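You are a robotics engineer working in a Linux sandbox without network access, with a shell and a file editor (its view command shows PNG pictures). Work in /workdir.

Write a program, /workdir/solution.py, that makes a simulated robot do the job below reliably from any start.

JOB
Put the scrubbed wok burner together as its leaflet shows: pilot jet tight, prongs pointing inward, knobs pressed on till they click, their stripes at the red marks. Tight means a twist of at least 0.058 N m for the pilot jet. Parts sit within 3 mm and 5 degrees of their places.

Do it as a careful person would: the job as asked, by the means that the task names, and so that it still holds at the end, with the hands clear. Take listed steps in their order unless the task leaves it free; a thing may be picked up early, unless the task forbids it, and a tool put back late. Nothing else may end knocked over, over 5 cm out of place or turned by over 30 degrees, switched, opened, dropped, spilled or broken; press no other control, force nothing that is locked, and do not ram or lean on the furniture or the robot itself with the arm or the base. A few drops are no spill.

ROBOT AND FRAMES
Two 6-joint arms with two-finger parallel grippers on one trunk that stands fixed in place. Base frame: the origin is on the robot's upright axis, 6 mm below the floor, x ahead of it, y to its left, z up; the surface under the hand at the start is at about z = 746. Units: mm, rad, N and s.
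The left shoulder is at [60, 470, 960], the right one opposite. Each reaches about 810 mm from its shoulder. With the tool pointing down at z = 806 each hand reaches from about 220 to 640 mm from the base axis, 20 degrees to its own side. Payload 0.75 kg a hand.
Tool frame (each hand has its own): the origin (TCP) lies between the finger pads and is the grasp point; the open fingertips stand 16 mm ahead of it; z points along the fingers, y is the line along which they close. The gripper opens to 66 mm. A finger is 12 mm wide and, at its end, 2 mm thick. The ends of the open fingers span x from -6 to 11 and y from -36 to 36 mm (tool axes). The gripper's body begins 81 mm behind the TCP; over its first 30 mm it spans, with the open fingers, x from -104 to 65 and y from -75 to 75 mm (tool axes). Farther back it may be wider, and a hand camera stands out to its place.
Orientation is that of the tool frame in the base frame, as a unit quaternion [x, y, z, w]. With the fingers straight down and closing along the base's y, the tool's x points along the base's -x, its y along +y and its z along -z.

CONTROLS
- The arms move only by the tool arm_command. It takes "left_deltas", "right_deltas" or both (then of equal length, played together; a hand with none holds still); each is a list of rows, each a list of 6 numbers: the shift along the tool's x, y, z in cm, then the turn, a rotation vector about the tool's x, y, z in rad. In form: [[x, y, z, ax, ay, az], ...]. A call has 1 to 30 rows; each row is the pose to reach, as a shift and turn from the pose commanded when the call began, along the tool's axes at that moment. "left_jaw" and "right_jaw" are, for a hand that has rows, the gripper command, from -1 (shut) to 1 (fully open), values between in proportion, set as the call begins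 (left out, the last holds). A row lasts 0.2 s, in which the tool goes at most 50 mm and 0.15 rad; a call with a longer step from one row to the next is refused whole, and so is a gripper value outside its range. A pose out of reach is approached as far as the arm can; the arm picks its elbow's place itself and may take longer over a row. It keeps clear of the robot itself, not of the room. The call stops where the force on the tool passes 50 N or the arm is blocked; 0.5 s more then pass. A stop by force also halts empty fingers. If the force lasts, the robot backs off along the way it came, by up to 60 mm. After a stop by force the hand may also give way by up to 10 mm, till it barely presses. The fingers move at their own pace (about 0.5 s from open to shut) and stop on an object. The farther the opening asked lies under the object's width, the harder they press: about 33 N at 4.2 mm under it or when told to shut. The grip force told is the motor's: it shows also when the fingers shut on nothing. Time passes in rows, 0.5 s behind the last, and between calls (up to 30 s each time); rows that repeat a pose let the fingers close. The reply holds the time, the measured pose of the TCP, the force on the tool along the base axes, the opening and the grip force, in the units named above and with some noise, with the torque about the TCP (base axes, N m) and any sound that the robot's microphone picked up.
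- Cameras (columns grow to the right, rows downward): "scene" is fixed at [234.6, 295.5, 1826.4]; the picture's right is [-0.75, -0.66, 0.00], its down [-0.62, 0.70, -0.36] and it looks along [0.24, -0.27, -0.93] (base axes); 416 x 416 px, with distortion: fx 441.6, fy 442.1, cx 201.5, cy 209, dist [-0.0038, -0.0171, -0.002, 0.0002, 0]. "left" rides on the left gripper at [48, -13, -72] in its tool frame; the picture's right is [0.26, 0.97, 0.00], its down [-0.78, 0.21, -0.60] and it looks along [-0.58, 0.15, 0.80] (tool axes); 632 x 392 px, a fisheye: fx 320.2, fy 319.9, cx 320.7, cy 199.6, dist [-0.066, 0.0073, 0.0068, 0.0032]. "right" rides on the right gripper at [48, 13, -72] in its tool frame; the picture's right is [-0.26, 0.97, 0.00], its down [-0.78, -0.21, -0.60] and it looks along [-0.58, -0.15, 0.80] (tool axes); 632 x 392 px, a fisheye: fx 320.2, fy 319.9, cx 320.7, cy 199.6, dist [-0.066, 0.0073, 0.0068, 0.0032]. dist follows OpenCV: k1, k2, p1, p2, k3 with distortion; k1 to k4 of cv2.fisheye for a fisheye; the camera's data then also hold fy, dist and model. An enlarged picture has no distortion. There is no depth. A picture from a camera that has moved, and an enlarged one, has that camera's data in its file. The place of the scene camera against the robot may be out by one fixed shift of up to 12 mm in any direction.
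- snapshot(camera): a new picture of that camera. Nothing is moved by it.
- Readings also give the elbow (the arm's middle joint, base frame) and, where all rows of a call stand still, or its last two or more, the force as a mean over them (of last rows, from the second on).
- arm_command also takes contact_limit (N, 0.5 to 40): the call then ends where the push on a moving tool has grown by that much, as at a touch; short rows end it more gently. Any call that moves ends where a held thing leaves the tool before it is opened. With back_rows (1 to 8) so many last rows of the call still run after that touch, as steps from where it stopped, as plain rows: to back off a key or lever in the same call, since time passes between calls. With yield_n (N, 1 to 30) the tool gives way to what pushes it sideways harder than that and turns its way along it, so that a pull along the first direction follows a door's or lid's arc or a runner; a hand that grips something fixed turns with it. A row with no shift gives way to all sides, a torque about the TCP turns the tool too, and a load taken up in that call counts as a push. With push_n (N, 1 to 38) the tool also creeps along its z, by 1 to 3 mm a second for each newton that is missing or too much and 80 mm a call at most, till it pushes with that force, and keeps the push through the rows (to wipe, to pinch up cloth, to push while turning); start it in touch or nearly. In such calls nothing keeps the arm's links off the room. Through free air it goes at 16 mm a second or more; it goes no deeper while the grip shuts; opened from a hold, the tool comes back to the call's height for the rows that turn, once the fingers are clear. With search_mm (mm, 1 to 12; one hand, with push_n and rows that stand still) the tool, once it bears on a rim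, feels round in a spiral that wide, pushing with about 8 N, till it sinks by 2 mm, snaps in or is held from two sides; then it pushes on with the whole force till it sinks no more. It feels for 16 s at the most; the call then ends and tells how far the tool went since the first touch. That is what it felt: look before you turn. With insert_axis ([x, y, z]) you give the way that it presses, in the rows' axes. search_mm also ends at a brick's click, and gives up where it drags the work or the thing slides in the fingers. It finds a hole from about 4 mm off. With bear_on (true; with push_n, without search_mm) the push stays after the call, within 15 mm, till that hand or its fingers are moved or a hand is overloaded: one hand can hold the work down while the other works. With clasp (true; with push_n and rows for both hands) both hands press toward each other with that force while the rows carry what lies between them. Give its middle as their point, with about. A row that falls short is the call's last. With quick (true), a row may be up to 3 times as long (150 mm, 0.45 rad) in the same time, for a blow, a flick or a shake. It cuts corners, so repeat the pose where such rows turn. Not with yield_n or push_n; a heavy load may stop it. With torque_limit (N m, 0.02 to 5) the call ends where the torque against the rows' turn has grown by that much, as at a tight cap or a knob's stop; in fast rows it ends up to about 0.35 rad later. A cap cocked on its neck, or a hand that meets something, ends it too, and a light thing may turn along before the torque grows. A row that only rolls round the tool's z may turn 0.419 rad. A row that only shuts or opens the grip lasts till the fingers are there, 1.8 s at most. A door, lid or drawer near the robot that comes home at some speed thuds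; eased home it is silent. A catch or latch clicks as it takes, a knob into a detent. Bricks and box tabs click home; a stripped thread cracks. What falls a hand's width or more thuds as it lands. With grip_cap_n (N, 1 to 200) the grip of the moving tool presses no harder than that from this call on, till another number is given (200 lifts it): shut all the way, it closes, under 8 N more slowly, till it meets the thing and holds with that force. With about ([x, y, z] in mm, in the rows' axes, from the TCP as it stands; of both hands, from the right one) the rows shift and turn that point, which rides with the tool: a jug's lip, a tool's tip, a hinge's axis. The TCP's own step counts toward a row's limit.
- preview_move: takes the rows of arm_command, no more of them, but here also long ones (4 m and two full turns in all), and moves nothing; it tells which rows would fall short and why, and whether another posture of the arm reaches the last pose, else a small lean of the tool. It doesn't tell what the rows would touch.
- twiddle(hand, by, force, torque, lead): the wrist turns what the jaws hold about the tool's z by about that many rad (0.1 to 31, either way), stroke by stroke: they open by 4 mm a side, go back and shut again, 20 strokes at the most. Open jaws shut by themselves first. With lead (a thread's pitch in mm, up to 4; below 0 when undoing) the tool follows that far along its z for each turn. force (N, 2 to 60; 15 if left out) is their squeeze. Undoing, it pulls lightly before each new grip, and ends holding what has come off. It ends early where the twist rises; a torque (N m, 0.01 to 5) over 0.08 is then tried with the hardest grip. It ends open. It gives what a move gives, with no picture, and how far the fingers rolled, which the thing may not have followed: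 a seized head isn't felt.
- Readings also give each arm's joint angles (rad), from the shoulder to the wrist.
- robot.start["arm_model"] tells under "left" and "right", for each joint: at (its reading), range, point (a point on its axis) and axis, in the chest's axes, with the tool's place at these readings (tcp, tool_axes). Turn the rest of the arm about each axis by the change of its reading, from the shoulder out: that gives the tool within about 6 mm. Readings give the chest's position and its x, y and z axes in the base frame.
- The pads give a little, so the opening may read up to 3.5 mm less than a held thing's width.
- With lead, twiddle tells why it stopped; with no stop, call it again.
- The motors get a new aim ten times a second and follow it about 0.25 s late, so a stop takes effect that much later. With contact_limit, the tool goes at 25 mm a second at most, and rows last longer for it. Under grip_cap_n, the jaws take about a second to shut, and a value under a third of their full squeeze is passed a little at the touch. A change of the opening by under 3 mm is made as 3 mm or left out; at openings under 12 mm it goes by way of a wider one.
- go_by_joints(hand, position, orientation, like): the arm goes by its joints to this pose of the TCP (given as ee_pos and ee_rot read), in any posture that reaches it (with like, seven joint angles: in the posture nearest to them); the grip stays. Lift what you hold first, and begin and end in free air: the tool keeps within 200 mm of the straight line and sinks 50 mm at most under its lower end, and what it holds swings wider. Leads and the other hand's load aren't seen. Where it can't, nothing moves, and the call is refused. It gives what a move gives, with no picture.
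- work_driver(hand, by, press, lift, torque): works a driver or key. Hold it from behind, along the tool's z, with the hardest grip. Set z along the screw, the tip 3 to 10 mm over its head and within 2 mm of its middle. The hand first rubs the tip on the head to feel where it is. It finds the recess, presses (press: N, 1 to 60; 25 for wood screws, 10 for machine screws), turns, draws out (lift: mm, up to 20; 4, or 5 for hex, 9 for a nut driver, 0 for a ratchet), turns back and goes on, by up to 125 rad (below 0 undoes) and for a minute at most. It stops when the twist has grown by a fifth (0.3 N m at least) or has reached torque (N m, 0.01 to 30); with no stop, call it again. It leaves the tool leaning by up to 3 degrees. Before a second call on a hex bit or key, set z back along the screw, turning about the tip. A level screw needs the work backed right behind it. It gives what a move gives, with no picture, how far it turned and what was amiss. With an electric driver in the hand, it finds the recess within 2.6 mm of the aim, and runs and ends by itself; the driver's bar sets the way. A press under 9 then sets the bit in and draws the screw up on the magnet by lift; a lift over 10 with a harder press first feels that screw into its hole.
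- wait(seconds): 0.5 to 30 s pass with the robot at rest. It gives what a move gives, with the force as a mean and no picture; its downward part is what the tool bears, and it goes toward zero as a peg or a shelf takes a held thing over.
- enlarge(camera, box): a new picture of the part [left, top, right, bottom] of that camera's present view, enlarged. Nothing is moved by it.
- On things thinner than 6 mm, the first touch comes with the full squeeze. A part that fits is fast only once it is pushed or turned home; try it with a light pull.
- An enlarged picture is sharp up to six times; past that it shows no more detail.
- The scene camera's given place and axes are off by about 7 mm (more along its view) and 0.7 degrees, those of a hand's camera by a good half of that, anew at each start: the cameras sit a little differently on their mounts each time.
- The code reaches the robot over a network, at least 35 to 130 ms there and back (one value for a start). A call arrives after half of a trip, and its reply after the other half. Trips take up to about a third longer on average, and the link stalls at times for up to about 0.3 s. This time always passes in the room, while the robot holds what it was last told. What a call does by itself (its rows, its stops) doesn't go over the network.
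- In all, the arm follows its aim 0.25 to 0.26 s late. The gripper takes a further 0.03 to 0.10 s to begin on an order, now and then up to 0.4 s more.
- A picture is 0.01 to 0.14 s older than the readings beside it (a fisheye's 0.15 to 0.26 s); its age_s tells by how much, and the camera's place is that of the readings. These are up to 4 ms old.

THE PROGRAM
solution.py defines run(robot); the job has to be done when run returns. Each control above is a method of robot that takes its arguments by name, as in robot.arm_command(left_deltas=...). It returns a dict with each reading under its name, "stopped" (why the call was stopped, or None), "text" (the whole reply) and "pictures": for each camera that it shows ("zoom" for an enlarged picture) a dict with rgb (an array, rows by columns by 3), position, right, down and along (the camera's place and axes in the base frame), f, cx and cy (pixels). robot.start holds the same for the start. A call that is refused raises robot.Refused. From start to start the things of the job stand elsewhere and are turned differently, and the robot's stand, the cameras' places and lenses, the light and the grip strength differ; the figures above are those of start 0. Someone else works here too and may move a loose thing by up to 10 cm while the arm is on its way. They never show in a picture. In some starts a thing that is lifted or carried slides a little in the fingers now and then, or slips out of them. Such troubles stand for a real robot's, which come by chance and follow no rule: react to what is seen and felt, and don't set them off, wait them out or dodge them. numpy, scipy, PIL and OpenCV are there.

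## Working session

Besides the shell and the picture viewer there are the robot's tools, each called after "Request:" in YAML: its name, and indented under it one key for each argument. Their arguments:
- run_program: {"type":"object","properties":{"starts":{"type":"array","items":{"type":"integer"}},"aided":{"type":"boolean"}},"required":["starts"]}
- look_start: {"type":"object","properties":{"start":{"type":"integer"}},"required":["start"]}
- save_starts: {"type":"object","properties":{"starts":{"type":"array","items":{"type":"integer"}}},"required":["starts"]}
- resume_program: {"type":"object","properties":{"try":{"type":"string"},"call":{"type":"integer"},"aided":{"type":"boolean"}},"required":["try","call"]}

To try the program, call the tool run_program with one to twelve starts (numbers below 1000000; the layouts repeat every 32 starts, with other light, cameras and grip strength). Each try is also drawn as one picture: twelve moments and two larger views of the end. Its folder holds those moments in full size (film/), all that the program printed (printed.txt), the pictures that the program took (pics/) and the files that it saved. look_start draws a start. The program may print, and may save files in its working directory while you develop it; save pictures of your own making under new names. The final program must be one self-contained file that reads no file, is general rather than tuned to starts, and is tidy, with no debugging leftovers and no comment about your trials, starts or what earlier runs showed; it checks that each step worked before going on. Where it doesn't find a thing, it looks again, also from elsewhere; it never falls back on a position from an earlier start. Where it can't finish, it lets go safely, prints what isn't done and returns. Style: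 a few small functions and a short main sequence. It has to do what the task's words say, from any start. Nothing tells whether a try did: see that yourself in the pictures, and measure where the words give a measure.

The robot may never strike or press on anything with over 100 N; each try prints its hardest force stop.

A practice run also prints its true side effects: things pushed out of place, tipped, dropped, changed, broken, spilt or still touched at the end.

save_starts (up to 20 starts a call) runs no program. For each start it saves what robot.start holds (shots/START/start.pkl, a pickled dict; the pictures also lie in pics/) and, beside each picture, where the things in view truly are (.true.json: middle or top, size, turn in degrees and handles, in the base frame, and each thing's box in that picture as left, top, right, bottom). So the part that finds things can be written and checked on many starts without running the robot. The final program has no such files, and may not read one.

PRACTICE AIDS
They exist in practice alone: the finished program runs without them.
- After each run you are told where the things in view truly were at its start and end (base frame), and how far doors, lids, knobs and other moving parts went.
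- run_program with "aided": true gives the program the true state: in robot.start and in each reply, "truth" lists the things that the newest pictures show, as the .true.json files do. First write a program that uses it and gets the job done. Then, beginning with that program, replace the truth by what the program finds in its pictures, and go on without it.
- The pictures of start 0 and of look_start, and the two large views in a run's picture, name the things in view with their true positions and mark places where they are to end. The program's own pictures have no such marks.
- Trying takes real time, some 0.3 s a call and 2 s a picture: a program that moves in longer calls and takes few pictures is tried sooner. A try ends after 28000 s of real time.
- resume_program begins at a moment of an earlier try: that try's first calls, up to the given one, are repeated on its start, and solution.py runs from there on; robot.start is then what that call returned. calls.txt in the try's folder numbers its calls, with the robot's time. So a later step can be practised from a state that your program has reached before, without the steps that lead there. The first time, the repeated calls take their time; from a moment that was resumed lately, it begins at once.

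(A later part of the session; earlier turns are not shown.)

```bash
cd /workdir && cat src/1geo.py src/2parts.py src/3vis.py src/4kin.py
```

```text
"""Assembles the wok burner: every part is found, gripped and seated by fitting its shape to the cameras' pictures."""
from contextlib import suppress
from copy import copy
from functools import lru_cache
from itertools import product

import cv2
import numpy as np
from numpy.linalg import inv, norm
from scipy.optimize import least_squares
from scipy.spatial.distance import cdist
from scipy.spatial.transform import Rotation

# ---------------------------------------------------------------- poses (4 x 4, mm)

DEG, ORIGIN = np.pi / 180, np.eye(4)


def shift(x=0.0, y=0.0, z=0.0):
    T = np.eye(4)
    T[:3, 3] = x, y, z
    return T


def motion(twist):
    """The pose for three shifts and a rotation vector."""
    T = shift(*twist[:3])
    T[:3, :3] = Rotation.from_rotvec(twist[3:]).as_matrix()
    return T


def twist_of(T):
    return np.concatenate([T[..., :3, 3], Rotation.from_matrix(T[..., :3, :3]).as_rotvec()], -1)


def turn(axis, angle):
    T, c, s = np.tile(np.eye(4), np.shape(angle) + (1, 1)), np.cos(angle), np.sin(angle)
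    i, j = {"x": (1, 2), "y": (2, 0), "z": (0, 1)}[axis]
    T[..., i, i], T[..., i, j], T[..., j, i], T[..., j, j] = c, -s, s, c
    return T


def spins(count):
    return turn("z", np.arange(count) * 2 * np.pi / count)


def apply(T, points):
    return np.asarray(points, float) @ T[:3, :3].T + T[:3, 3]


def unit(v):
    return v / np.maximum(norm(v, axis=-1, keepdims=True), 1e-9)


def blur(mm, rad):
    """The covariance of a pose that is known to within so much."""
    return np.diag(np.r_[np.broadcast_to(mm, 3), np.broadcast_to(rad, 3)] ** 2)


def about(point, T):
    """The motion T, done about a point."""
    return shift(*point) @ T @ shift(*-np.asarray(point, float))


# ---------------------------------------------------------------- shapes

# How each material looks: brightness, yellowness, redness.
IRON, BRASS, STEEL, BOWL = (.25, 0, 0), (.6, .7, .1), (.7, 0, 0), (.36, .08, .03)
RED, WHITE, BLUE, BENCH, MIRROR = (.12, .3, .7), (.8, 0, 0), (.42, -.4, -.15), (.6, 0, 0), (.4, -.2, -.07)


def lathe(profile, sides=48):
    """Rings of a body of revolution; the profile (radius, height) runs outward along its foot first."""
    a = np.arange(sides) * 2 * np.pi / sides
    return np.array([np.c_[r * np.cos(a), r * np.sin(a), np.full(sides, z)] for r, z in profile])


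def boxes(*levels):
    """Rings of a stack of rectangles (x0, x1, y0, y1, z)."""
    return np.array([[(x0, y0, z), (x1, y0, z), (x1, y1, z), (x0, y1, z)] for x0, x1, y0, y1, z in levels], float)


def capped(rings, centre=None):
    """Closes both ends of a stack of rings."""
    ends = [np.tile(r.mean(0) if centre is None else [*centre, r[0, 2]], (len(r), 1)) for r in (rings[0], rings[-1])]
    return np.array([ends[0], *rings, ends[1]])


def block(x0, x1, y0, y1, z0, z1):
    return capped(boxes((x0, x1, y0, y1, z0), (x0, x1, y0, y1, z1)))


class Shape:
    """A surface of quads, made of pieces (rings, look), with its edges and a cloud of points on it."""

    def __init__(self, *pieces, rounding=0):
        self.rounding, quads, looks, edges, sides = rounding, [], [], [], []
        for rings, look in pieces:
            ahead = np.roll(rings, -1, 1)
            q = np.stack([rings[:-1], ahead[:-1], ahead[1:], rings[1:]], 2)
            n = unit(np.cross(q[:, :, 2] - q[:, :, 0], q[:, :, 3] - q[:, :, 1]))
            none = np.zeros_like(n[:1])
            edges += [np.stack([rings, ahead], 2), np.stack([rings[:-1], rings[1:]], 2)]
            sides += [np.stack([np.r_[none, n], np.r_[n, none]], 2), np.stack([np.roll(n, 1, 1), n], 2)]
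            quads.append(q.reshape(-1, 4, 3))
            looks.append(np.tile(look, (len(quads[-1]), 1)))
        self.quads, self.looks = np.concatenate(quads), np.concatenate(looks)
        self.normals = unit(np.cross(self.quads[:, 2] - self.quads[:, 0], self.quads[:, 3] - self.quads[:, 1]))
        self.edges = np.concatenate([e.reshape(-1, 2, 3) for e in edges])
        self.sides = np.concatenate([s.reshape(-1, 2, 3) for s in sides])
        self.sharp = (self.sides[:, 0] * self.sides[:, 1]).sum(1) < .9
        corners = self.quads.reshape(-1, 3)
        self.middle = (corners.min(0) + corners.max(0)) / 2
        self.radius = norm(corners - self.middle, axis=1).max()

    def contours(self, eye):
        """For each crease and outline that faces an eye: its two ends, and the first of them as it shows on a rounded edge."""
        height, both = (self.sides * (eye - self.edges[:, :1])).sum(2, keepdims=True), self.sides.sum(1, keepdims=True)
        facing = (height > 0).sum(1, keepdims=True)
        outward = unit(np.where(facing == 1, (abs(height[:, ::-1]) * self.sides).sum(1, keepdims=True), both))
        inset = self.rounding * (outward - 2 * both / np.maximum((both * both).sum(2, keepdims=True), 1))
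        return np.concatenate([self.edges, self.edges[:, :1] + inset], 1)[np.where(self.sharp, facing.ravel() > 0, facing.ravel() == 1)]

    @lru_cache(None)
    def cloud(self, spacing):
        points = []
        for a, b, c, d in self.quads:
            s = np.linspace(0, 1, int(max(norm(b - a), norm(c - d)) / spacing) + 2)[:, None, None]
            t = np.linspace(0, 1, int(max(norm(d - a), norm(c - b)) / spacing) + 2)[None, :, None]
            points.append(((a + s * (b - a)) * (1 - t) + (d + s * (c - d)) * t).reshape(-1, 3))
        points = np.concatenate(points)
        return points[np.unique(np.round(points / (.8 * spacing)), axis=0, return_index=True)[1]]


def cast(eye, rays, things):
    """Distance and shaded look of what each ray meets among the things (shape, pose)."""
    depth, look = np.full(len(rays), np.inf), np.full((len(rays), 3), np.nan)
    for shape, T in things:
        origin, d = apply(inv(T), eye), rays @ T[:3, :3]
        to = shape.middle - origin
        near = np.flatnonzero((d @ to > np.sqrt(max(to @ to - shape.radius ** 2, 0))) | (norm(to) < shape.radius))
        height = ((shape.quads[:, 0] - origin) * shape.normals).sum(1)
        front = np.flatnonzero(height < -1e-6)
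        if not len(near) or not len(front):
            continue
        q, d32 = shape.quads[front] - origin, d[near].astype("f4")
        walls = np.cross(np.roll(q, -1, 1), q).astype("f4")
        inside = d32 @ walls[:, 0].T >= 0
        for k in (1, 2, 3):
            inside &= d32 @ walls[:, k].T >= 0
        ray, face = np.nonzero(inside)
        ray, face = near[ray], front[face]
        t = height[face] / np.minimum((d[ray] * shape.normals[face]).sum(1), -1e-9)
        order = np.argsort(-t)
        order = order[t[order] < depth[ray[order]]]
        ray, face = ray[order], face[order]
        depth[ray], look[ray] = t[order], shape.looks[face]
        look[ray, 0] *= .35 + .65 * np.clip(1.4 * shape.normals[face] @ T[2, :3], 0, 1)
    return depth, look


# ---------------------------------------------------------------- the burner, its parts and the gripper
# The world frame lies in the middle of the burner, on the deck of its body, with x pointing away from the knobs.

DECK, BOARD_TOP, TABLE_TOP = np.array([-25, 0, 0]), -45, -57
SOCKETS = [turn("z", a * DEG) @ shift(-101) for a in (-135, 135, 45, -45)]
HOLDERS = [shift(-146, 178.5 + 52 * k, BOARD_TOP) for k in range(4)]
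STUD, SHAFTS = shift(-64), [shift(-131, 50), shift(-131, -50)]


def sleeve(T, height):
    outer, inner = (-14.6, 14.6, -10.6, 10.6), (-10.6, 10.6, -6.6, 6.6)
    return apply(T, boxes((*outer, -3), (*outer, height), (*inner, height), (*inner, -3)))


def patch(*corners):
    return capped(np.array([corners], float))[1:]


BODY = Shape((lathe([(73, 1), (0, 1)]), BOWL), (lathe([(77, -3), (77, 5.5), (75.5, 7), (73, 7), (73, 1)]), STEEL),
             (lathe([(31, 1), (31, 6.5), (29.5, 8), (27, 8), (27, 1)], 32), IRON),
             (lathe([(8.7, 1), (8.7, 16.5), (7.2, 18), (3.8, 18)], 24), BRASS), (lathe([(3.8, 18), (0, 18)], 24), IRON),
             (apply(STUD, lathe([(6, 1), (6, 2.8), (3, 2.8), (3, 10.6), (2, 12.3), (0, 12.3)], 16)), BRASS),
             *[(apply(T, lathe([(11, -3), (11, 3.2), (2.9, 3.2), (2.9, 13.3), (2.1, 14.4), (0, 14.4)], 24)), BRASS) for T in SHAFTS],
             *[(apply(T, patch((20.8, 0, .05), (28, -4.3, .05), (28, 4.3, .05))), RED) for T in SHAFTS],
             *[(sleeve(T, 16), IRON) for T in SOCKETS])
CASING = Shape((block(-158.5, 110, -110, 110, BOARD_TOP, 0), STEEL), rounding=4)
BOARD = Shape((block(-180, 160, -370, 370, TABLE_TOP, BOARD_TOP), BLUE), *[(sleeve(T, 14), BLUE) for T in HOLDERS])
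TABLE = Shape((block(-420, 300, -595, 700, TABLE_TOP - 30, TABLE_TOP), BENCH))
SURROUNDINGS = [(CASING, ORIGIN), (BOARD, ORIGIN), (TABLE, ORIGIN)]


def mirrored(rings, opening, look):
    rings = capped(np.array(rings, float)) + [0, opening / 2 + .2, 0]
    return (rings, look), ((rings * [1, -1, 1])[:, ::-1], look)


@lru_cache(None)
def fingertips(opening):
    return Shape(*mirrored([[(-15.1, 3.45, -25), (20.85, 3.45, -25), (16.3, 19.7, -25), (-11, 19.7, -25)],
                            [(-1.43, 0, 16), (8.8, 0, 16), (8.2, 1.8, 16), (-1, 1.8, 16)]], opening, (0, 0, 0)))


@lru_cache(None)
def knuckles(opening):
    return Shape(*mirrored(boxes((-30, 27, 5, 28, -72), (-23, 27, 4, 27, -46), (-21, 27, 4, 25, -38), (-16, 21, 3, 20, -24)), opening, IRON))


PALM = Shape(*[(block(*b), IRON) for b in ((-21, 24, -75, 75, -100, -72), (-66, 24, -32, 32, -200, -97),
                                           (-113, -65, -28, 28, -140, -95), (40, 66, -27, 27, -95, -69))])
CAMERA = 48, 0, -72


def hand_cloud(opening):
    """Points on a hand and between its fingers."""
    return np.concatenate([*(fingertips(round(opening * k)).cloud(5) for k in (.3, .65, 1)), knuckles(round(opening)).cloud(12), PALM.cloud(12)])


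def grips(point, across, reach, width, opening, slants=(0, 60), penalty=0):
    """Tool poses, in a part's frame, that pinch it across an axis at a point, from a range of slants about that axis."""
    line = shift(*point) @ {"x": turn("z", np.pi / 2), "y": ORIGIN, "z": turn("x", np.pi / 2)}[across]
    return [dict(pose=line @ turn("y", np.pi + slant * DEG) @ flip @ shift(-3.6, 0, -reach), width=width, opening=opening, penalty=penalty)
            for slant in range(-175, 181, 5) if slants[0] <= abs(slant) <= slants[1] for flip in spins(2)]


class Kind:
    """A sort of part: its shape and grips, how deep it enters its seat, and how it shows from above."""

    def __init__(self, name, shape, grips, depth, spot, tilts=(0,), round=True, drop=0, weight=.5):
        self.name, self.shape, self.grips, self.depth, self.spot, self.tilts, self.round = name, shape, grips, depth, spot, tilts, round
        self.alike, self.drop, self.weight = spins(36 if round else 1), drop, weight


JET = Kind("pilot jet", Shape((lathe([(0, 0), (3.2, 0)], 16), IRON), (lathe([(3.2, 0), (7, 0), (7, 11.6), (0, 11.6)], 24), BRASS),
                              (lathe([(7.5, 11.6), (7.5, 29.8), (3.5, 36.5), (0, 36.5)], 6), BRASS),
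                              (lathe([(3.9, 34), (3.9, 39.3), (2.2, 40.2), (0, 40.2)], 16), BRASS)),
           grips((0, 0, 22), "y", 14, 14, 30, (0, 95)) + grips((0, 0, 20), "z", 14.5, 40, 54, (0, 0), 6)
           + [grip for z in (8, 18, 28) for grip in grips((0, 0, z), "y", 14, 14, 23, (85, 95), 8)], 7.8, ("brass", 0, 11, 10), (90,))
INNER = Kind("inner burner", Shape((lathe([(9.5, 0), (16, 0), (16, 19.8), (21, 34.2), (21, 40), (12.8, 40), (11.85, 39), (11.85, 20),
                                           (9.5, 20), (9.5, 0)], 32), IRON)),
             grips((0, 0, 36), "y", 8, 42, 60) + grips((0, 0, 12), "y", 13, 32, 50, (85, 140), 6), 17, ("iron", 0, 21, 35))
CROWN = Kind("flame crown", Shape((lathe([(0, 0), (11.2, 0)], 32), MIRROR),
                                  (lathe([(11.2, 0), (11.2, 7.2), (21, 7.2), (21, 18.3), (16.5, 22.2), (0, 23)], 32), BRASS)),
             grips((0, 0, 15), "y", 13, 42, 60, (0, 140)), 7, ("brass", 0, 21, 18))
RING = Kind("burner ring", Shape((lathe([(33.8, 0), (51, 0), (53, 2), (53, 24), (51, 26), (36, 26), (36, 31.6), (34.5, 33), (32, 33),
                                         (32, 1.8), (33.8, 0)]), IRON)),
            grips((0, 42, 33.5), "y", -3, 22, 36, (0, 25)) + grips((0, 34, 29), "y", 16, 4, 16, (0, 50), 40),
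            7, ("iron", 32, 53, 24), (0, 12), drop=13, weight=5)
FLAME = Kind("flame ring", Shape((lathe([(38.8, 0), (53, 0), (53, 12.8), (50.6, 16), (36.8, 16), (36.8, 2), (38.8, 0)]), BRASS)),
             grips((0, 44.5, 19.5), "y", 4, 16, 32), 7, ("brass", 37, 53, 14), (0, 12), drop=10, weight=3)
GUARD = Kind("wind guard", Shape((lathe([(78, 46), (78, 1.7), (79.5, 0), (81.2, 0), (81.2, 46)], 64), MIRROR),
                                 (lathe([(81.2, 46), (78, 46)], 64), WHITE)), grips((0, 79.5, 38), "y", 8, 4, 18), 7, ("edge", 77, 82, 46), weight=3)
PRONG_SIDE = np.array([(-10, 0), (10, 0), (10, 54.8), (45, 54.8), (45, 64), (0, 82), (-10, 82)])
PRONG_GRIPS = (grips((4, 0, 68), "y", 6, 12, 30, (0, 70)) + grips((24, 0, 64), "y", 10, 12, 30, (0, 70), 1)
               + grips((17.5, 0, 60), "x", 10, 55, 66, (0, 70), 2) + grips((17.5, 0, 60), "x", 16, 55, 66, (0, 70), 6)
               + [grip for z in (20, 42) for grip in grips((0, 0, z), "x", 14, 20, 34, (75, 115), 6)])
PRONG = Kind("wok prong", Shape((apply(turn("x", np.pi / 2), capped(np.array([np.insert(PRONG_SIDE, 2, y, 1) for y in (-6, 6)]), (0, 65))), IRON),
                                rounding=1.3),
             [grip for grip in PRONG_GRIPS if norm(apply(grip["pose"], CAMERA)[:2] * [.7, 1]) > 26], 16, ("iron", 0, 12, 12), (0, 57, 90), False, weight=2)
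SOCKET = Kind("socket", Shape((sleeve(ORIGIN, 16), IRON)), grips((0, 0, 11), "y", 12, 21, 40), 0, None, round=False)
KNOB = Kind("gas knob", Shape((lathe([(0, 0), (3.4, 0)], 16), (-.5, .3, .5)), (lathe([(3.4, 0), (18.8, 0), (18.8, 11.4), (0, 11.4)], 32), RED),
                              (block(-18.2, 18.2, -5.6, 5.6, 11.4, 29.6), RED),
                              (patch((2.6, -1.6, 29.8), (18, -1.6, 29.8), (18, 1.6, 29.8), (2.6, 1.6, 29.8)), WHITE)),
            grips((0, 0, 21), "y", 12, 11, 30, (0, 90)) + grips((0, 0, 17), "x", 12, 36, 54, (0, 130), 3), 11, ("red", 0, 18, 15), (0, 30), False)


# ---------------------------------------------------------------- pictures and fitting

class Picture:
    """A camera's picture, as brightness, yellowness and redness, with its lens, its pose and what blocks its view."""

    def __init__(self, data, pose=None, masks=()):
        self.given = shift(*data["position"])
        self.given[:3, :3] = Rotation.from_matrix(np.c_[data["right"], data["down"], data["along"]]).as_matrix()
        self.pose = self.given if pose is None else pose
        self.masks = [(shape, inv(self.pose) @ T) for shape, T in masks]
        self.focus = np.array([data["f"], data.get("fy", data["f"])])
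        self.centre = np.array([data["cx"], data["cy"]]) - .5
        self.fisheye = data["dist"] if data.get("model") == "fisheye" else None
        self.rgb = data["rgb"]
        r, g, b = cv2.split(cv2.GaussianBlur(self.rgb.astype("f4") / 255, (0, 0), .8))
        gain = 1 / (cv2.GaussianBlur((r + g + b) / 3, (0, 0), 8) + .3)
        self.look = cv2.merge([.2 * (r + g + b), np.minimum(r, g) - b + .3 * (r - b), r - g]) * gain[..., None]
        self.size = np.array(self.rgb.shape[1::-1])

    def shrunk(self, factor):
        """The same picture with fewer pixels."""
        small = copy(self)
        small.look = cv2.GaussianBlur(cv2.resize(self.look, None, fx=factor, fy=factor, interpolation=cv2.INTER_AREA), (0, 0), .6)
        small.focus, small.centre, small.size = self.focus * factor, (self.centre + .5) * factor - .5, np.array(small.look.shape[1::-1])
        return small

    def tone(self, name):
        """How much each pixel is of a tone, from 0 to 1."""
        r, g, b = cv2.split(cv2.GaussianBlur(self.rgb.astype("f4") / 255, (0, 0), 1))
        red, yellow, blue = np.array([r - g, np.minimum(r, g) - b, b - r]) / (r + g + b + .1)
        factors = {"red": [red / .3], "brass": [yellow / .2, 2.5 - red / .1], "iron": [2.5 - np.maximum(r, b) / .2, 1.3 - blue / .15],
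                   "edge": [norm(np.gradient(self.look, axis=(0, 1)), axis=(0, 3)) / .06]}
        return np.clip(factors[name], 0, 1).prod(0)

    def project(self, points):
        p = apply(inv(self.pose), points)
        if self.fisheye is None:
            return self.centre + self.focus * p[..., :2] / np.maximum(p[..., 2:], 1e-3)
        r = norm(p[..., :2], axis=-1, keepdims=True) + 1e-9
        a = np.minimum(np.arctan2(r, p[..., 2:]), 1.3)
        return self.centre + self.focus * p[..., :2] / r * a * np.polyval([*self.fisheye[::-1], 1], a * a)

    def holds(self, pixels, margin=3):
        inside = ((pixels > margin) & (pixels < self.size - 1 - margin)).all(-1)
        return inside if self.fisheye is None else inside & (norm(pixels - self.centre, axis=-1) < 305)

    def free(self, rays):
        """How far the view is free along these rays."""
        return cast(np.zeros(3), rays @ self.pose[:3, :3], self.masks)[0]

    def at(self, pixels):
        flat = pixels.reshape(len(pixels), -1, 2).astype("f4")
        return cv2.remap(self.look, flat, None, cv2.INTER_LINEAR, borderMode=cv2.BORDER_REPLICATE).reshape(*pixels.shape[:-1], 3)


class Outline:
    """Points on the edges that some things should show in a picture, and the change of look across each."""

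    def __init__(self, picture, things, others=(), count=500):
        self.picture, eye = picture, picture.pose[:3, 3]
        ends = np.concatenate([apply(T, shape.contours(apply(inv(T), eye))) for shape, T in things])
        a, b = ends[:, 0], ends[:, 1]
        length = norm(unit(b - eye) - unit(a - eye), axis=1) * picture.focus[0]
        length *= picture.holds(picture.project((a + b) / 2)) | (length > 40)
        marks = np.arange(1.5, length.sum(), max(3, length.sum() / (2 * count)))
        k = np.searchsorted(np.cumsum(length), marks)
        along = (np.cumsum(length)[k] - marks) / length[k]
        points, tangent = b[k] + along[:, None] * (a - b)[k], unit(b - a)[k]
        keep = picture.holds(picture.project(points))
        points, tangent, inset = points[keep], tangent[keep], (ends[:, 2] - a)[k[keep]]
        rays, distance = unit(points - eye), norm(points - eye, axis=1)
        across = unit(np.cross(rays, tangent)) / picture.focus[0]
        fan = np.concatenate([rays, rays - 1.6 * across, rays + 1.6 * across])
        depth, look = cast(eye, fan, [*things, *others])
        depth, look = depth.reshape(3, -1), look.reshape(3, -1, 3)
        step = look[2] - look[1]
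        keep = (depth[0] > distance - .5) & (depth[1:].max(0) > distance - 6) & ~(norm(step, axis=1) < .06)
        aside = across * (3 + picture.focus[0] / 150)
        keep[keep] = picture.free(np.r_[(rays - aside)[keep], (rays + aside)[keep]]).reshape(2, -1).min(0) > distance[keep] - 2
        self.points, self.step = (points + inset)[keep], step[keep]
        self.normal = unit(picture.project(self.points + (across * distance[:, None])[keep]) - picture.project(self.points))
        self.weight = np.clip(np.nan_to_num(norm(self.step, axis=1), nan=.2) / .3, .3, 1)

    def response(self, pixels):
        """How well the picture changes as expected at these pixels (points x places x 2), from 0 to 1."""
        n = self.normal[:, None]
        change = self.picture.at(pixels + n) - self.picture.at(pixels - n)
        signed, size = (change * unit(np.nan_to_num(self.step))[:, None]).sum(2), norm(change, axis=2)
        return np.where(np.isnan(self.step[:, :1]), .7 * size, np.maximum(signed, 0) + .15 * size)

    def peaks(self, points, reach):
        """Offsets along the normals and strengths of the four best edges near each point."""
        s = np.arange(-reach - 1, reach + 1.1, .5 if reach < 8 else 1)
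        start = self.picture.project(points)
        line = start[:, None] + s[None, :, None] * self.normal[:, None]
        side = self.normal[:, None, ::-1] * [1.2, -1.2]
        r = (self.response(line - side) + self.response(line) + self.response(line + side)) / 3
        a, b, c = r[:, :-2], r[:, 1:-1], r[:, 2:]
        strength = np.where((b > a) & (b >= c), b, 0)
        place = s[1:-1] + (s[1] - s[0]) * np.clip((c - a) / (2 * np.maximum(2 * b - a - c, 1e-9)), -.5, .5)
        best = np.argsort(-strength, 1)[:, :4]
        strength = np.take_along_axis(strength, best, 1) / (.06 * self.weight[:, None])
        return (start * self.normal).sum(1)[:, None] + np.take_along_axis(place, best, 1), strength ** 2 / (1 + strength ** 2)

    def slide(self, reach, stride=1):
        """The shift in the picture, within reach, at which the outline fits best, and its score."""
        g = np.arange(-reach, reach + 1, stride)
        shifts = np.stack(np.meshgrid(g, g), 2).reshape(-1, 2)
        r = self.response(self.picture.project(self.points)[:, None] + shifts) / (.06 * self.weight[:, None])
        score = self.weight @ (r * r / (1 + r * r)) / (self.weight.sum() + 3)
        return shifts[score.argmax()], score.max()


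def fit(pictures, things, others=(), pivot=None, sigma=(10, .1), reaches=(12, 5, 3), count=500):
    """The rigid motion of the things that makes their edges meet those in the pictures, its score and covariance.

    sigma gives the spread expected of the shift and of the turn about the pivot: two or six numbers, or a covariance."""
    pivot = apply(things[0][1], things[0][0].middle) if pivot is None else pivot
    prior = inv(sigma) if np.ndim(sigma) == 2 else np.diag(np.repeat(sigma, 6 // len(sigma)) ** -2.)
    x, score, info = np.zeros(6), 0., prior
    for reach in reaches:
        M = about(pivot, motion(x))
        outlines = [Outline(p, [(s, M @ T) for s, T in things], others, count) for p in pictures]
        outlines = [(o, apply(inv(M), o.points), *o.peaks(o.points, reach)) for o in outlines if len(o.points) > 5]
        if not outlines:
            return M, 0., inv(prior)
        for width in np.geomspace(reach / 2, max(reach / 6, .7), 5):
            M, info, pull, met, due = about(pivot, motion(x)), prior.copy(), -prior @ x, 0, 3
            for o, points, places, strength in outlines:
                p = apply(M, points)
                now = o.picture.project(p)
                slope = np.stack([((o.picture.project(p + .01 * e) - now) * o.normal).sum(1) * 100 for e in np.eye(3)], 1)
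                J = np.c_[slope, np.cross(p - pivot - x[:3], slope)]
                gap = places - (now * o.normal).sum(1)[:, None]
                w = strength * np.exp(-gap ** 2 / (2 * width ** 2))
                w *= (o.weight / (w.sum(1) + .15) / (4 * width ** 2))[:, None]
                info += J.T @ (J * w.sum(1)[:, None])
                pull += J.T @ (w * gap).sum(1)
                met += o.weight @ (strength * np.exp(-gap ** 2 / 4.5)).max(1)
                due += o.weight.sum()
            step = np.linalg.solve(info, pull)
            x, score = np.r_[x[:3] + step[:3], twist_of(motion(step) @ motion(x))[3:]], met / due
    return about(pivot, motion(x)), score, inv(info)


# ---------------------------------------------------------------- the arms' geometry

UPPER_ARM, FOREARM, HAND, CROOK = 305.85, 300., 199.75, .196
LOWEST, HIGHEST = np.array([-2, -.9, .26, -2.95, .2, -2.95]), np.array([2, 1.2 + CROOK, 2.3, 2.95, 2.12, 2.95])


def forward(q):
    """The tool's pose, seen from the shoulder, for the joint angles q."""
    a, b, c, d, e, f = np.moveaxis(np.asarray(q), -1, 0)
    return (turn("z", a) @ turn("y", b) @ shift(z=UPPER_ARM) @ turn("y", c) @ shift(z=FOREARM)
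            @ turn("z", d) @ turn("y", e) @ turn("z", f) @ shift(z=HAND))


def backward(T, bend=.2):
    """The joint angles for tool poses seen from the shoulder; where they are out of reach the elbow keeps the least bend."""
    w = T[..., :3, 3] - HAND * T[..., :3, 2]
    waist = np.arctan2(w[..., 1], w[..., 0])
    elbow = np.arccos(np.clip(((w * w).sum(-1) - UPPER_ARM ** 2 - FOREARM ** 2) / (2 * UPPER_ARM * FOREARM), -1, np.cos(bend)))
    shoulder = np.arctan2(norm(w[..., :2], axis=-1), w[..., 2]) - np.arctan2(FOREARM * np.sin(elbow), UPPER_ARM + FOREARM * np.cos(elbow))
    M = turn("y", -shoulder - elbow) @ turn("z", -waist) @ T
    return np.stack([waist, shoulder, elbow, np.arctan2(M[..., 1, 2], M[..., 0, 2]), np.arccos(np.clip(M[..., 2, 2], -1, 1)),
                     np.arctan2(M[..., 2, 1], -M[..., 2, 0])], -1)


def sweep(a, b):
    """The length (mm) of an even move between two postures, at its fastest; a radian of the tool's turn counts as 320."""
    T = forward(np.linspace(a, b, 9))
    steps = 8 * twist_of(inv(T[:-1]) @ T[1:]).reshape(8, 2, 3)
    return max((norm(steps, axis=2) * [1, 320]).max(), 200 * abs(b - a).max())


def moment(q, weight=0):
    """The moment (N m) about the shoulder of the arm and of a weight (N) in its hand."""
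    b, c = q[..., 1], q[..., 2]
    return (15.8 * UPPER_ARM * np.sin(b) + 7.5 * FOREARM * np.sin(b + c) + (4 + weight) * norm(forward(q)[..., :2, 3], axis=-1)) / 1000


def overloaded(q, weight, limit=10.7):
    """Whether a weight is held so far out that the shoulder can still lower it, but no longer raise it."""
    return moment(q, weight) > limit


def strain(q):
    """How awkward postures are: infinite past the joints' limits, and growing toward them."""
    slack = np.minimum(q - LOWEST, HIGHEST - q)
    cost = (np.maximum(1 - slack / [.1, .12, .4, .2, .2, .2], 0) ** 2) @ [1, 3, 6, 2, 2, 2] + 6 * np.maximum(.8 - q[..., 4], 0) ** 2
    return np.where(slack.min(-1) > 0, cost, np.inf)
```

```bash
cd /workdir && cat src/5arm.py src/6see.py
```

```text
# ---------------------------------------------------------------- cameras and arms

class Mishap(Exception):
    """A step did not go as planned."""


class Camera:
    def __init__(self, robot, name, hands):
        self.robot, self.name, self.hands = robot, name, hands
        self.lens = Picture(robot.start["pictures"][name])
        self.mount = self.lens.given

    def pose(self):
        return ORIGIN

    def eye(self):
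        return self.pose() @ self.mount

    def picture(self, reply):
        return Picture(next(iter(reply["pictures"].values())), self.eye(), [m for hand in self.hands for m in hand.shapes()])

    def snapshot(self):
        return self.picture(self.robot.snapshot(camera=self.name))

    def zoom(self, point, radius):
        """An enlarged picture of a ball about a point."""
        self.lens.pose, size = self.eye(), self.lens.size
        half = np.clip(self.lens.focus[0] * radius / norm(point - self.eye()[:3, 3]), size[0] / 12, size[1] / 2 - 1)
        centre = np.clip(self.lens.project(point), half, size - half)
        return self.picture(self.robot.enlarge(camera=self.name, box=[int(v) for v in (*(centre - half), *(centre + half))]))

    def look(self, point):
        return self.zoom(point, 105) if norm(point - self.eye()[:3, 3]) > 165 else self.snapshot()


class Arm(Camera):
    """An arm with its camera. Its joints stick, so each is aimed past its goal by the play that friction leaves it."""
    STIFFNESS = np.array([240, 240, 270, 60, 115, 40]) * 1000
    ERRORS = np.array([.03, .015, .015, .04, .03, .05, 25, 25, 15, .6, .6, 1, .007, .007, .005])
    PAD = np.array([3.6, 0, 12])

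    def __init__(self, robot, name, hands):
        super().__init__(robot, name, hands)
        self.side = 1 if name == "left" else -1
        self.shoulder = self.base = shift(60, 470 * self.side, 960)
        self.errors, self.sightings, self.held, self.latest, self.clicks, self.stops = np.zeros(15), [], None, None, 0, 0
        self.note(robot.start)
        self.mount = self.bracket = inv(self.pose()) @ self.lens.given
        self.aim, self.way = self.angles, np.zeros(6)

    def note(self, reply):
        self.reply, self.opening = reply, reply[self.name + "_opening"]
        reading = shift(*reply[self.name + "_ee_pos"])
        reading[:3, :3] = Rotation.from_quat(reply[self.name + "_ee_rot"]).as_matrix()
        angles = backward(inv(self.shoulder) @ reading, 0)
        if self.held:
            self.held.pose = self.pose(angles) @ inv(self.pose()) @ self.held.pose
        self.angles = angles
        self.support = reply.get(self.name + "_mean force", reply[self.name + "_wrist_force"])[2]
        self.clicks += any(sound in str(reply.get("heard")) for sound in ("snap", "click"))

    @property
    def load(self):
        return self.held.kind.weight if self.held else 0

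    def pose(self, q=None, errors=None):
        errors = self.errors if errors is None else errors
        return shift(*errors[6:9]) @ self.base @ forward((self.angles if q is None else q) + errors[:6])

    def solve(self, T):
        return backward(inv(shift(*self.errors[6:9]) @ self.base) @ T) - self.errors[:6]

    def inward(self, T):
        """The level way from a pose to the shoulder."""
        return (self.base - T)[:2, 3] + self.errors[6:8]

    def raised(self, q, height):
        """A posture with the tool higher: by the elbow as far as the shoulder is overloaded, and else by the shoulder."""
        stretch = np.clip(height / FOREARM, 0, max(q[2] - .2, 0)) * overloaded(q, self.load)
        q, before = q + stretch * np.array([0, 0, -1, 0, np.cos(q[3]), 0]), forward(q)[2, 3]
        return q - max(before + height - forward(q)[2, 3], 0) / norm(forward(q)[:2, 3]) * np.eye(6)[1]

    def shapes(self):
        return [(shape, self.pose()) for shape in (fingertips(round(self.opening)), knuckles(round(self.opening)), PALM)]

    def bulk(self, q):
        """Points on the hand and around the forearm."""
        forearm = self.base @ turn("z", q[0]) @ turn("y", q[1]) @ shift(z=UPPER_ARM) @ turn("y", q[2])
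        return np.r_[apply(self.pose(q), hand_cloud(40)[::7]), apply(forearm, lathe([(45, z) for z in range(0, 331, 55)], 6)).reshape(-1, 3)]

    def calibrate(self, angles, eye, pivot, spread):
        """Refits the errors of the joints' zeros, the shoulder's place and the camera's mount, given where the camera was seen."""
        self.sightings.append((angles, shift(*-pivot), inv(eye) @ shift(*pivot), inv(np.linalg.cholesky(spread + blur(.4, .002)))))
        q, before, after, weights = map(np.array, zip(*self.sightings))

        def mount(errors):
            return about(self.PAD, motion(errors[9:])) @ self.bracket

        def misfit(errors):
            off = weights @ twist_of(before @ self.pose(q, errors) @ mount(errors) @ after)[..., None]
            return np.r_[off.ravel(), errors / self.ERRORS]
        self.errors = least_squares(misfit, self.errors, loss="soft_l1", x_scale=self.ERRORS).x
        self.mount = mount(self.errors)

    def jacobian(self, q, point):
        """How a point of the tool shifts, and the tool turns, with each joint."""
        now, moved = self.pose(q) @ shift(*point), self.pose(q + 1e-5 * np.eye(6)) @ shift(*point)
        return np.c_[moved[:, :3, 3] - now[:3, 3], twist_of(moved @ inv(now))[:, 3:]].T / 1e-5

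    def lead(self, q):
        """How far the joints must be aimed past a posture, for their friction and the weight of the arm and its load."""
        play = np.array([2.2, 1.75 * moment(q), 7, 3.2, 3.5, 1.7])
        return (self.way * play - [0, play[1] + 7, 9, 0, 0, 0]) / 1000 + self.load * self.jacobian(q, self.PAD)[2] / self.STIFFNESS

    def send(self, aims, opening=None, **options):
        """Plays one row for each set of joint aims."""
        if opening is not None:
            options[self.name + "_jaw"] = float(np.clip(opening / 33 - 1, -1, 1))
        for first in range(0, len(aims), 30):
            chunk = np.array(aims[first:first + 30])
            rows = twist_of(inv(forward(self.aim)) @ forward(chunk)) * np.repeat([.1, 1], 3)
            try:
                self.note(self.robot.arm_command(**{self.name + "_deltas": rows.tolist()}, **options))
            except self.robot.Refused as refusal:
                raise Mishap(f"the {self.name} arm refuses to move") from refusal
            self.aim = chunk[-1]
            if self.reply["stopped"] or "out of reach" in self.reply["text"]:
                self.stops += bool(self.reply["stopped"]) and "left the tool" not in self.reply["stopped"]
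                self.relax()
                raise Mishap(f"the {self.name} arm was stopped")

    def relax(self):
        """Makes the arm aim at where it is."""
        self.aim, self.way = self.angles, np.zeros(6)
        with suppress(self.robot.Refused):
            self.jump(self.angles + self.lead(self.angles))

    def jaws(self, opening, force=200):
        self.send([self.aim] * 3, opening, grip_cap_n=force)

    def jump(self, q):
        """Goes to joint angles by the robot's own means, which also tells what it is then aiming at."""
        T = self.shoulder @ forward(q)
        like = np.insert((q + [0, -CROOK, CROOK, 0, 0, 0]) * np.where([1, 0, 0, 1, 0, 1], -self.side, 1), 2, 0)
        self.note(self.robot.go_by_joints(hand=self.name, position=T[:3, 3].tolist(), like=like.tolist(),
                                          orientation=Rotation.from_matrix(T[:3, :3]).as_quat().tolist()))
        self.aim, self.way = q, np.zeros(6)

    def follow(self, *corners, pace=30, opening=None, rest=1, trim=0):
        """Moves through sets of joint angles, by about pace mm a row; a loaded shoulder is raised no faster than it can follow."""
        last, aims = self.angles, [self.aim]
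        for q in corners:
            self.way = np.where(abs(q - last) > 4e-4, np.sign(q - last), self.way)
            last, aim, rows = q, q + trim + self.lead(q), 2
            while rows > 1:
                climb = (aims[-1] - aim)[1] / max(.012 * (11 - moment(aims[-1], self.load)), .008) * (self.load > 1)
                rows = int(max(sweep(aims[-1], aim) / pace, climb)) + 1
                aims.append(aims[-1] + (aim - aims[-1]) / rows)
        self.send(aims[1:] + aims[-1:] * rest, opening)

    def nudge(self, *corners, rest=0):
        """Moves on by a little, keeping whatever lies between the joints and their aims."""
        self.follow(*corners, rest=rest, trim=self.aim - self.angles - self.lead(self.angles))

    def reach(self, T, opening=None):
        """Moves to a pose nearby, or as close as the length of the arm and the strength of its shoulder allow."""
        q = self.solve(T)
        stretch = max(self.angles[1] - q[1], 0) if overloaded(self.angles, self.load) else 0
        q += min(stretch, (q[2] - .2) / 2) * np.array([0, 1, -2, 0, 1, 0])
        if abs(q - self.angles).max() > 1.5 or (q < LOWEST - .08).any() or (q > HIGHEST + [0, .02, 0, .08, .06, .08]).any():
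            raise Mishap("out of reach")
        self.follow(q, pace=20, opening=opening)

    def heave(self, T):
        """Moves to a pose and pulls upward a little with the shoulder; aimed much higher than it can follow, it would only jam."""
        self.follow(q := self.solve(T), q - .04 * np.eye(6)[1], pace=18)

    def lower(self, goal, point=PAD, within=1.2, push=3.5):
        """Lowers a point of the tool onto its goal; tells whether it met something on the way.

        The waist and the wrist, which stick least, keep it within so many mm of the plumb line; with None it gives way sideways."""
        weights, reluctance = np.array([1, 1, 0, 25, 25, 25]), np.diag([150, 1e5, 1e5, 15, 15, 8])
        for _ in range(50):
            off = np.r_[apply(goal, point) - apply(self.pose(), point), twist_of(goal @ inv(self.pose()))[3:]]
            height, astray = -off[2], max(norm(off[:2]) - within, 0) if within else 0
            if height < .8 and not astray:
                break
            J = self.jacobian(self.angles, point)
            A = J * weights[:, None] * bool(within)
            steer = np.linalg.solve(A.T @ A + reluctance ** 2, A.T @ (off * weights))
            step = min(height - 4 * astray, height / 3 + 1.5, 10 if within or height > 40 else 3) + J[2] @ steer
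            self.nudge(self.solve(shift(z=-max(step, 0)) @ self.pose()) + steer)
            if self.support > self.idle + push:
                return True
        return False

    def feel(self, floor, point, push):
        """Lowers a point of the tool to a height while rocking at the waist; tells whether it got there.

        Where it lands on a rim the yielding arm rubs it outward, so that it scans a patch of some mm for the hole."""
        for _ in range(10):
            self.nudge(*[self.solve(shift(z=-.7 * k) @ self.pose()) + [swing * .002, 0, 0, 0, 0, 0] for k, swing in enumerate((1, -1, 1, -1, 0), 1)])
            if apply(self.pose(), point)[2] < floor or self.support > self.idle + push:
                break
        return apply(self.pose(), point)[2] < floor

    def press(self, point, force):
        """Presses a point of the tool straight down with so many newtons."""
        self.send([self.angles + self.trail - force * self.jacobian(self.angles, point)[2] / self.STIFFNESS] * 2)

    def tare(self):
        """Sets shoulder and elbow going downward and notes the force that the free hand then feels, and how it trails its aim."""
        q = self.solve(shift(z=-1) @ self.pose())
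        q[1:3] = np.maximum(q, self.angles + .0005)[1:3]
        self.nudge(q, rest=1)
        self.idle, self.trail, self.trend = self.support, self.aim - self.angles, self.way

    def alight(self, goal, **options):
        """Lowers the hand to a pose, or onto what it meets before."""
        self.tare()
        self.lower(goal, **options)
        self.ease()

    def drag(self, way):
        """Slides what the fingers grip sideways; returns how far they went."""
        before = self.pose()
        self.follow(self.solve(shift(*way) @ before), pace=6)
        self.nudge(self.solve(shift(*way) @ before))
        return (self.pose() - before)[:2, 3]

    def ease(self):
        """Stops pressing."""
        self.send([self.angles + self.trail + (self.aim - self.angles - self.trail) * k for k in (.66, .33, 0)])
        self.way = self.trend


# ---------------------------------------------------------------- finding things

def lock(pictures, things, others, sigma, reaches):
    """Corrects the pose of a camera's pictures by things whose places are known; returns the score."""
    M, score, _ = fit(pictures, things, others, sigma=sigma, reaches=reaches)
    for picture in pictures:
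        picture.pose = inv(M) @ picture.pose
    return score


def lock_roughly(picture, yaws, reach):
    """Finds the burner in a picture whose pose is only roughly known; returns the score."""
    start, things, tries = picture.pose, [(BODY, ORIGIN), *SURROUNDINGS[:2]], []
    for yaw in yaws:
        picture.pose = turn("z", yaw * DEG) @ start
        (right, down), _ = Outline(picture, things[:2], SURROUNDINGS[1:], 150).slide(reach, 2)
        picture.pose = picture.pose @ motion(np.array([0, 0, 0, down, -right, 0]) / picture.focus[0])
        lock([picture], things, SURROUNDINGS[2:], (20, 20, 20, .08, .08, .1), (16, 12, 8, 5))
        tries.append((lock([picture], things[:1], SURROUNDINGS, (5, .02), (5, 3)), picture.pose))
    score, picture.pose = max(tries, key=lambda t: t[0])
    return score


def likeness(pictures, kind, points):
    """How much the patch about each point of a grid looks like a kind of part in some pictures."""
    (tone, inner, outer, _), match = kind.spot, np.zeros(points.shape[:2])
    r = norm(np.mgrid[-outer - 10:outer + 11:2, -outer - 10:outer + 11:2], axis=0)
    on, around = (r >= inner) & (r <= outer), (r > inner - 10) & (r < outer + 10) & ((r < inner - 2) | (r > outer + 2))
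    for picture in pictures:
        pixels = picture.project(points)
        toned = cv2.remap(picture.tone(tone), pixels.astype("f4"), None, cv2.INTER_LINEAR, borderMode=cv2.BORDER_REPLICATE)
        match = np.maximum(match, cv2.filter2D(toned, -1, on / on.sum() - around / around.sum()) * picture.holds(pixels, 15))
    return match


def spots(pictures, kind, known, earlier):
    """Rays from a camera to the patches of its pictures that look most like a kind of part, and did not in earlier pictures."""
    height, eye = kind.spot[3], pictures[0].pose[:3, 3]
    x, y = np.meshgrid(np.arange(-420, 280, 2), np.arange(-560, 376, 2), indexing="ij")
    points = np.stack([x, y, np.full(x.shape, BOARD_TOP + height)], 2)
    match, stale = likeness(pictures, kind, points), cv2.dilate(likeness(earlier, kind, points), np.ones((7, 7)))
    peaks = (match == cv2.dilate(match, np.ones((19, 19)))) & (match > .1) & ((x < 160) | (abs(y) > 230))
    rays = unit(points[peaks] + [0, 0, min(kind.shape.middle[2] - height, 0)] - eye)
    rank = (match - .75 * np.minimum(match, stale))[peaks] * np.where(np.isinf(cast(eye, rays, SURROUNDINGS[:1])[0]), 1, .6)
    rays = rays[np.argsort(-rank)]
    return rays[np.isinf(cast(eye, rays, known)[0]) & np.isinf(pictures[0].free(rays))]


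def hides(picture, thing):
    """Whether a thing hides the edges that the burner's body has behind it, as it must if it is really there."""
    outline, eye = Outline(picture, [(BODY, ORIGIN)], SURROUNDINGS, 2000), picture.pose[:3, 3]
    behind = np.isfinite(cast(eye, unit(outline.points - eye), [thing])[0])
    return behind.sum() < 20 or outline.peaks(outline.points, 1)[1][behind, 0].mean() < .5


def attitudes(kind, tilts):
    """Turns of a part that cover all ways to lie at these tilts."""
    rolls = spins(1) if kind.round else spins(12)
    return [yaw @ turn("y", tilt * DEG) @ roll for tilt in tilts for yaw in spins(1 + int(15 * np.sqrt(np.sin(tilt * DEG)))) for roll in rolls]


def evidence(picture, thing, others):
    """The length of a thing's edges that a picture shows, less what would be seen by chance."""
    outline = Outline(picture, [thing], others, 5000)
    return outline.weight @ (outline.peaks(outline.points, 2)[1][:, 0] - .35) if len(outline.points) else 0


def matches(rough, fine, shape, turns, ray, terrain, others):
    """The scores and poses of the best few fits of a shape that lies, turned in one of some ways, about where a ray meets the ground."""
    eye, reach, tries = fine.pose[:3, 3], 26 if shape is PRONG.shape else 13 if rough is fine else 20, []
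    for R in turns:
        T = terrain.landing(shape, R, eye, ray)
        scale, outline = norm(apply(T, shape.middle) - eye) / rough.focus[0], Outline(rough, [(shape, T)], others, 60)
        if len(outline.points) > 8:
            pixels, score = outline.slide(int(reach / scale), max(1, round(reach / 16 / scale)))
            tries.append((score, shift(*rough.pose[:3, :2] @ pixels * scale) @ T))
    for picture, keep, reaches in ((rough, 20, (12, 7) if rough is fine else (6, 4, 3)), (fine, 4, (9, 5, 3))):
        best, tries = sorted(tries, key=lambda t: -t[0])[:keep], []
        for _, T in best:
            T = terrain.landing(shape, T, eye, unit(apply(T, shape.middle) - eye))
            M, score, _ = fit([picture], [(shape, T)], others, sigma=(3, 3, 1, .15, .15, .15), reaches=reaches, count=200)
            tries.append((score, M @ T))
    return tries


def search(picture, kind, ray, terrain, others, fallen):
    """The score, pose and evidence of a part that lies, any way up, about where a ray meets the ground.

    A good fit in a usual attitude settles the matter; but a crown that may have fallen looks much the same upside down."""
    shape, found = kind.shape, []
    coarse = picture.shrunk(min((BOARD_TOP - picture.pose[2, 3]) / ray[2] / picture.focus[0] / np.sqrt(shape.radius / 14), 1))
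    for tilts, rough, trust in (([180] * (fallen and kind is CROWN), picture, 1), (kind.tilts, picture, 1),
                                (range(0, 181 if kind.weight < 3 else 31, 30 if kind.weight < 3 else 15), coarse, .8)):
        found += [(score, T, trust * evidence(picture, (shape, T), others))
                  for score, T in matches(rough, picture, shape, attitudes(kind, tilts), ray, terrain, others) if hides(picture, (shape, T))]
        best = max(found, key=lambda t: t[2], default=(0, None, 0))
        if best[0] > .66 and tilts is kind.tilts:
            break
    return best


def track(picture, shape, T, spread, others, doubt):
    """The score, pose and spread of a thing in a picture, given a rough pose and the spread of that.

    doubt is the spread of the picture's own pose. A thing that shows far from where it was expected is taken to have moved."""
    middle, eye, wide = apply(T, shape.middle), picture.pose[:3, 3], spread + blur(1, .06)
    scale, sigma, tries = norm(middle - eye) / picture.focus[0], np.sqrt(np.diag(wide)), []
    reach = int(np.clip((2 * sigma[:3].max() + shape.radius * np.median(sigma[3:])) / scale, 6, 40))
    for k, start in enumerate([*np.zeros((2, 6)), *np.eye(6)[3:], *-np.eye(6)[3:]]):
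        guess = about(middle, motion(1.3 * wide @ (start / sigma))) @ T
        outline = Outline(picture, [(shape, guess)], others, 100)
        if len(outline.points) > 8:
            if k:
                guess = shift(*picture.pose[:3, :2] @ outline.slide(reach, 2)[0] * scale) @ guess
            guess = fit([picture], [(shape, guess)], others, sigma=wide, reaches=(min(reach, 20), min(reach, 10), 6) if k else (8, 5), count=200)[0] @ guess
            off = twist_of(about(-middle, guess @ inv(T)))
            tries.append((evidence(picture, (shape, guess), others) - off @ np.linalg.solve(wide, off), guess))
    if not tries:
        return np.nan, T, spread
    guess, loose = max(tries, key=lambda t: t[0])[1], blur(3, .1)
    M, score, cov = fit([picture], [(shape, guess)], others, sigma=loose, reaches=(4, 3))
    seen, ray, off = inv(cov) - inv(loose), np.r_[.01 * (middle - eye), 0, 0, 0], twist_of(about(-middle, M @ guess @ inv(T)))
    seen = np.linalg.solve(4 * np.eye(6) + seen @ (doubt + np.outer(ray, ray)), seen)
    surprise = off @ np.linalg.solve(np.eye(6) + seen @ spread, seen) @ off
    spread = inv(seen + inv(spread) / max(surprise / 4, 1))
    return score, about(middle, motion(spread @ seen @ off)) @ T, spread
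```

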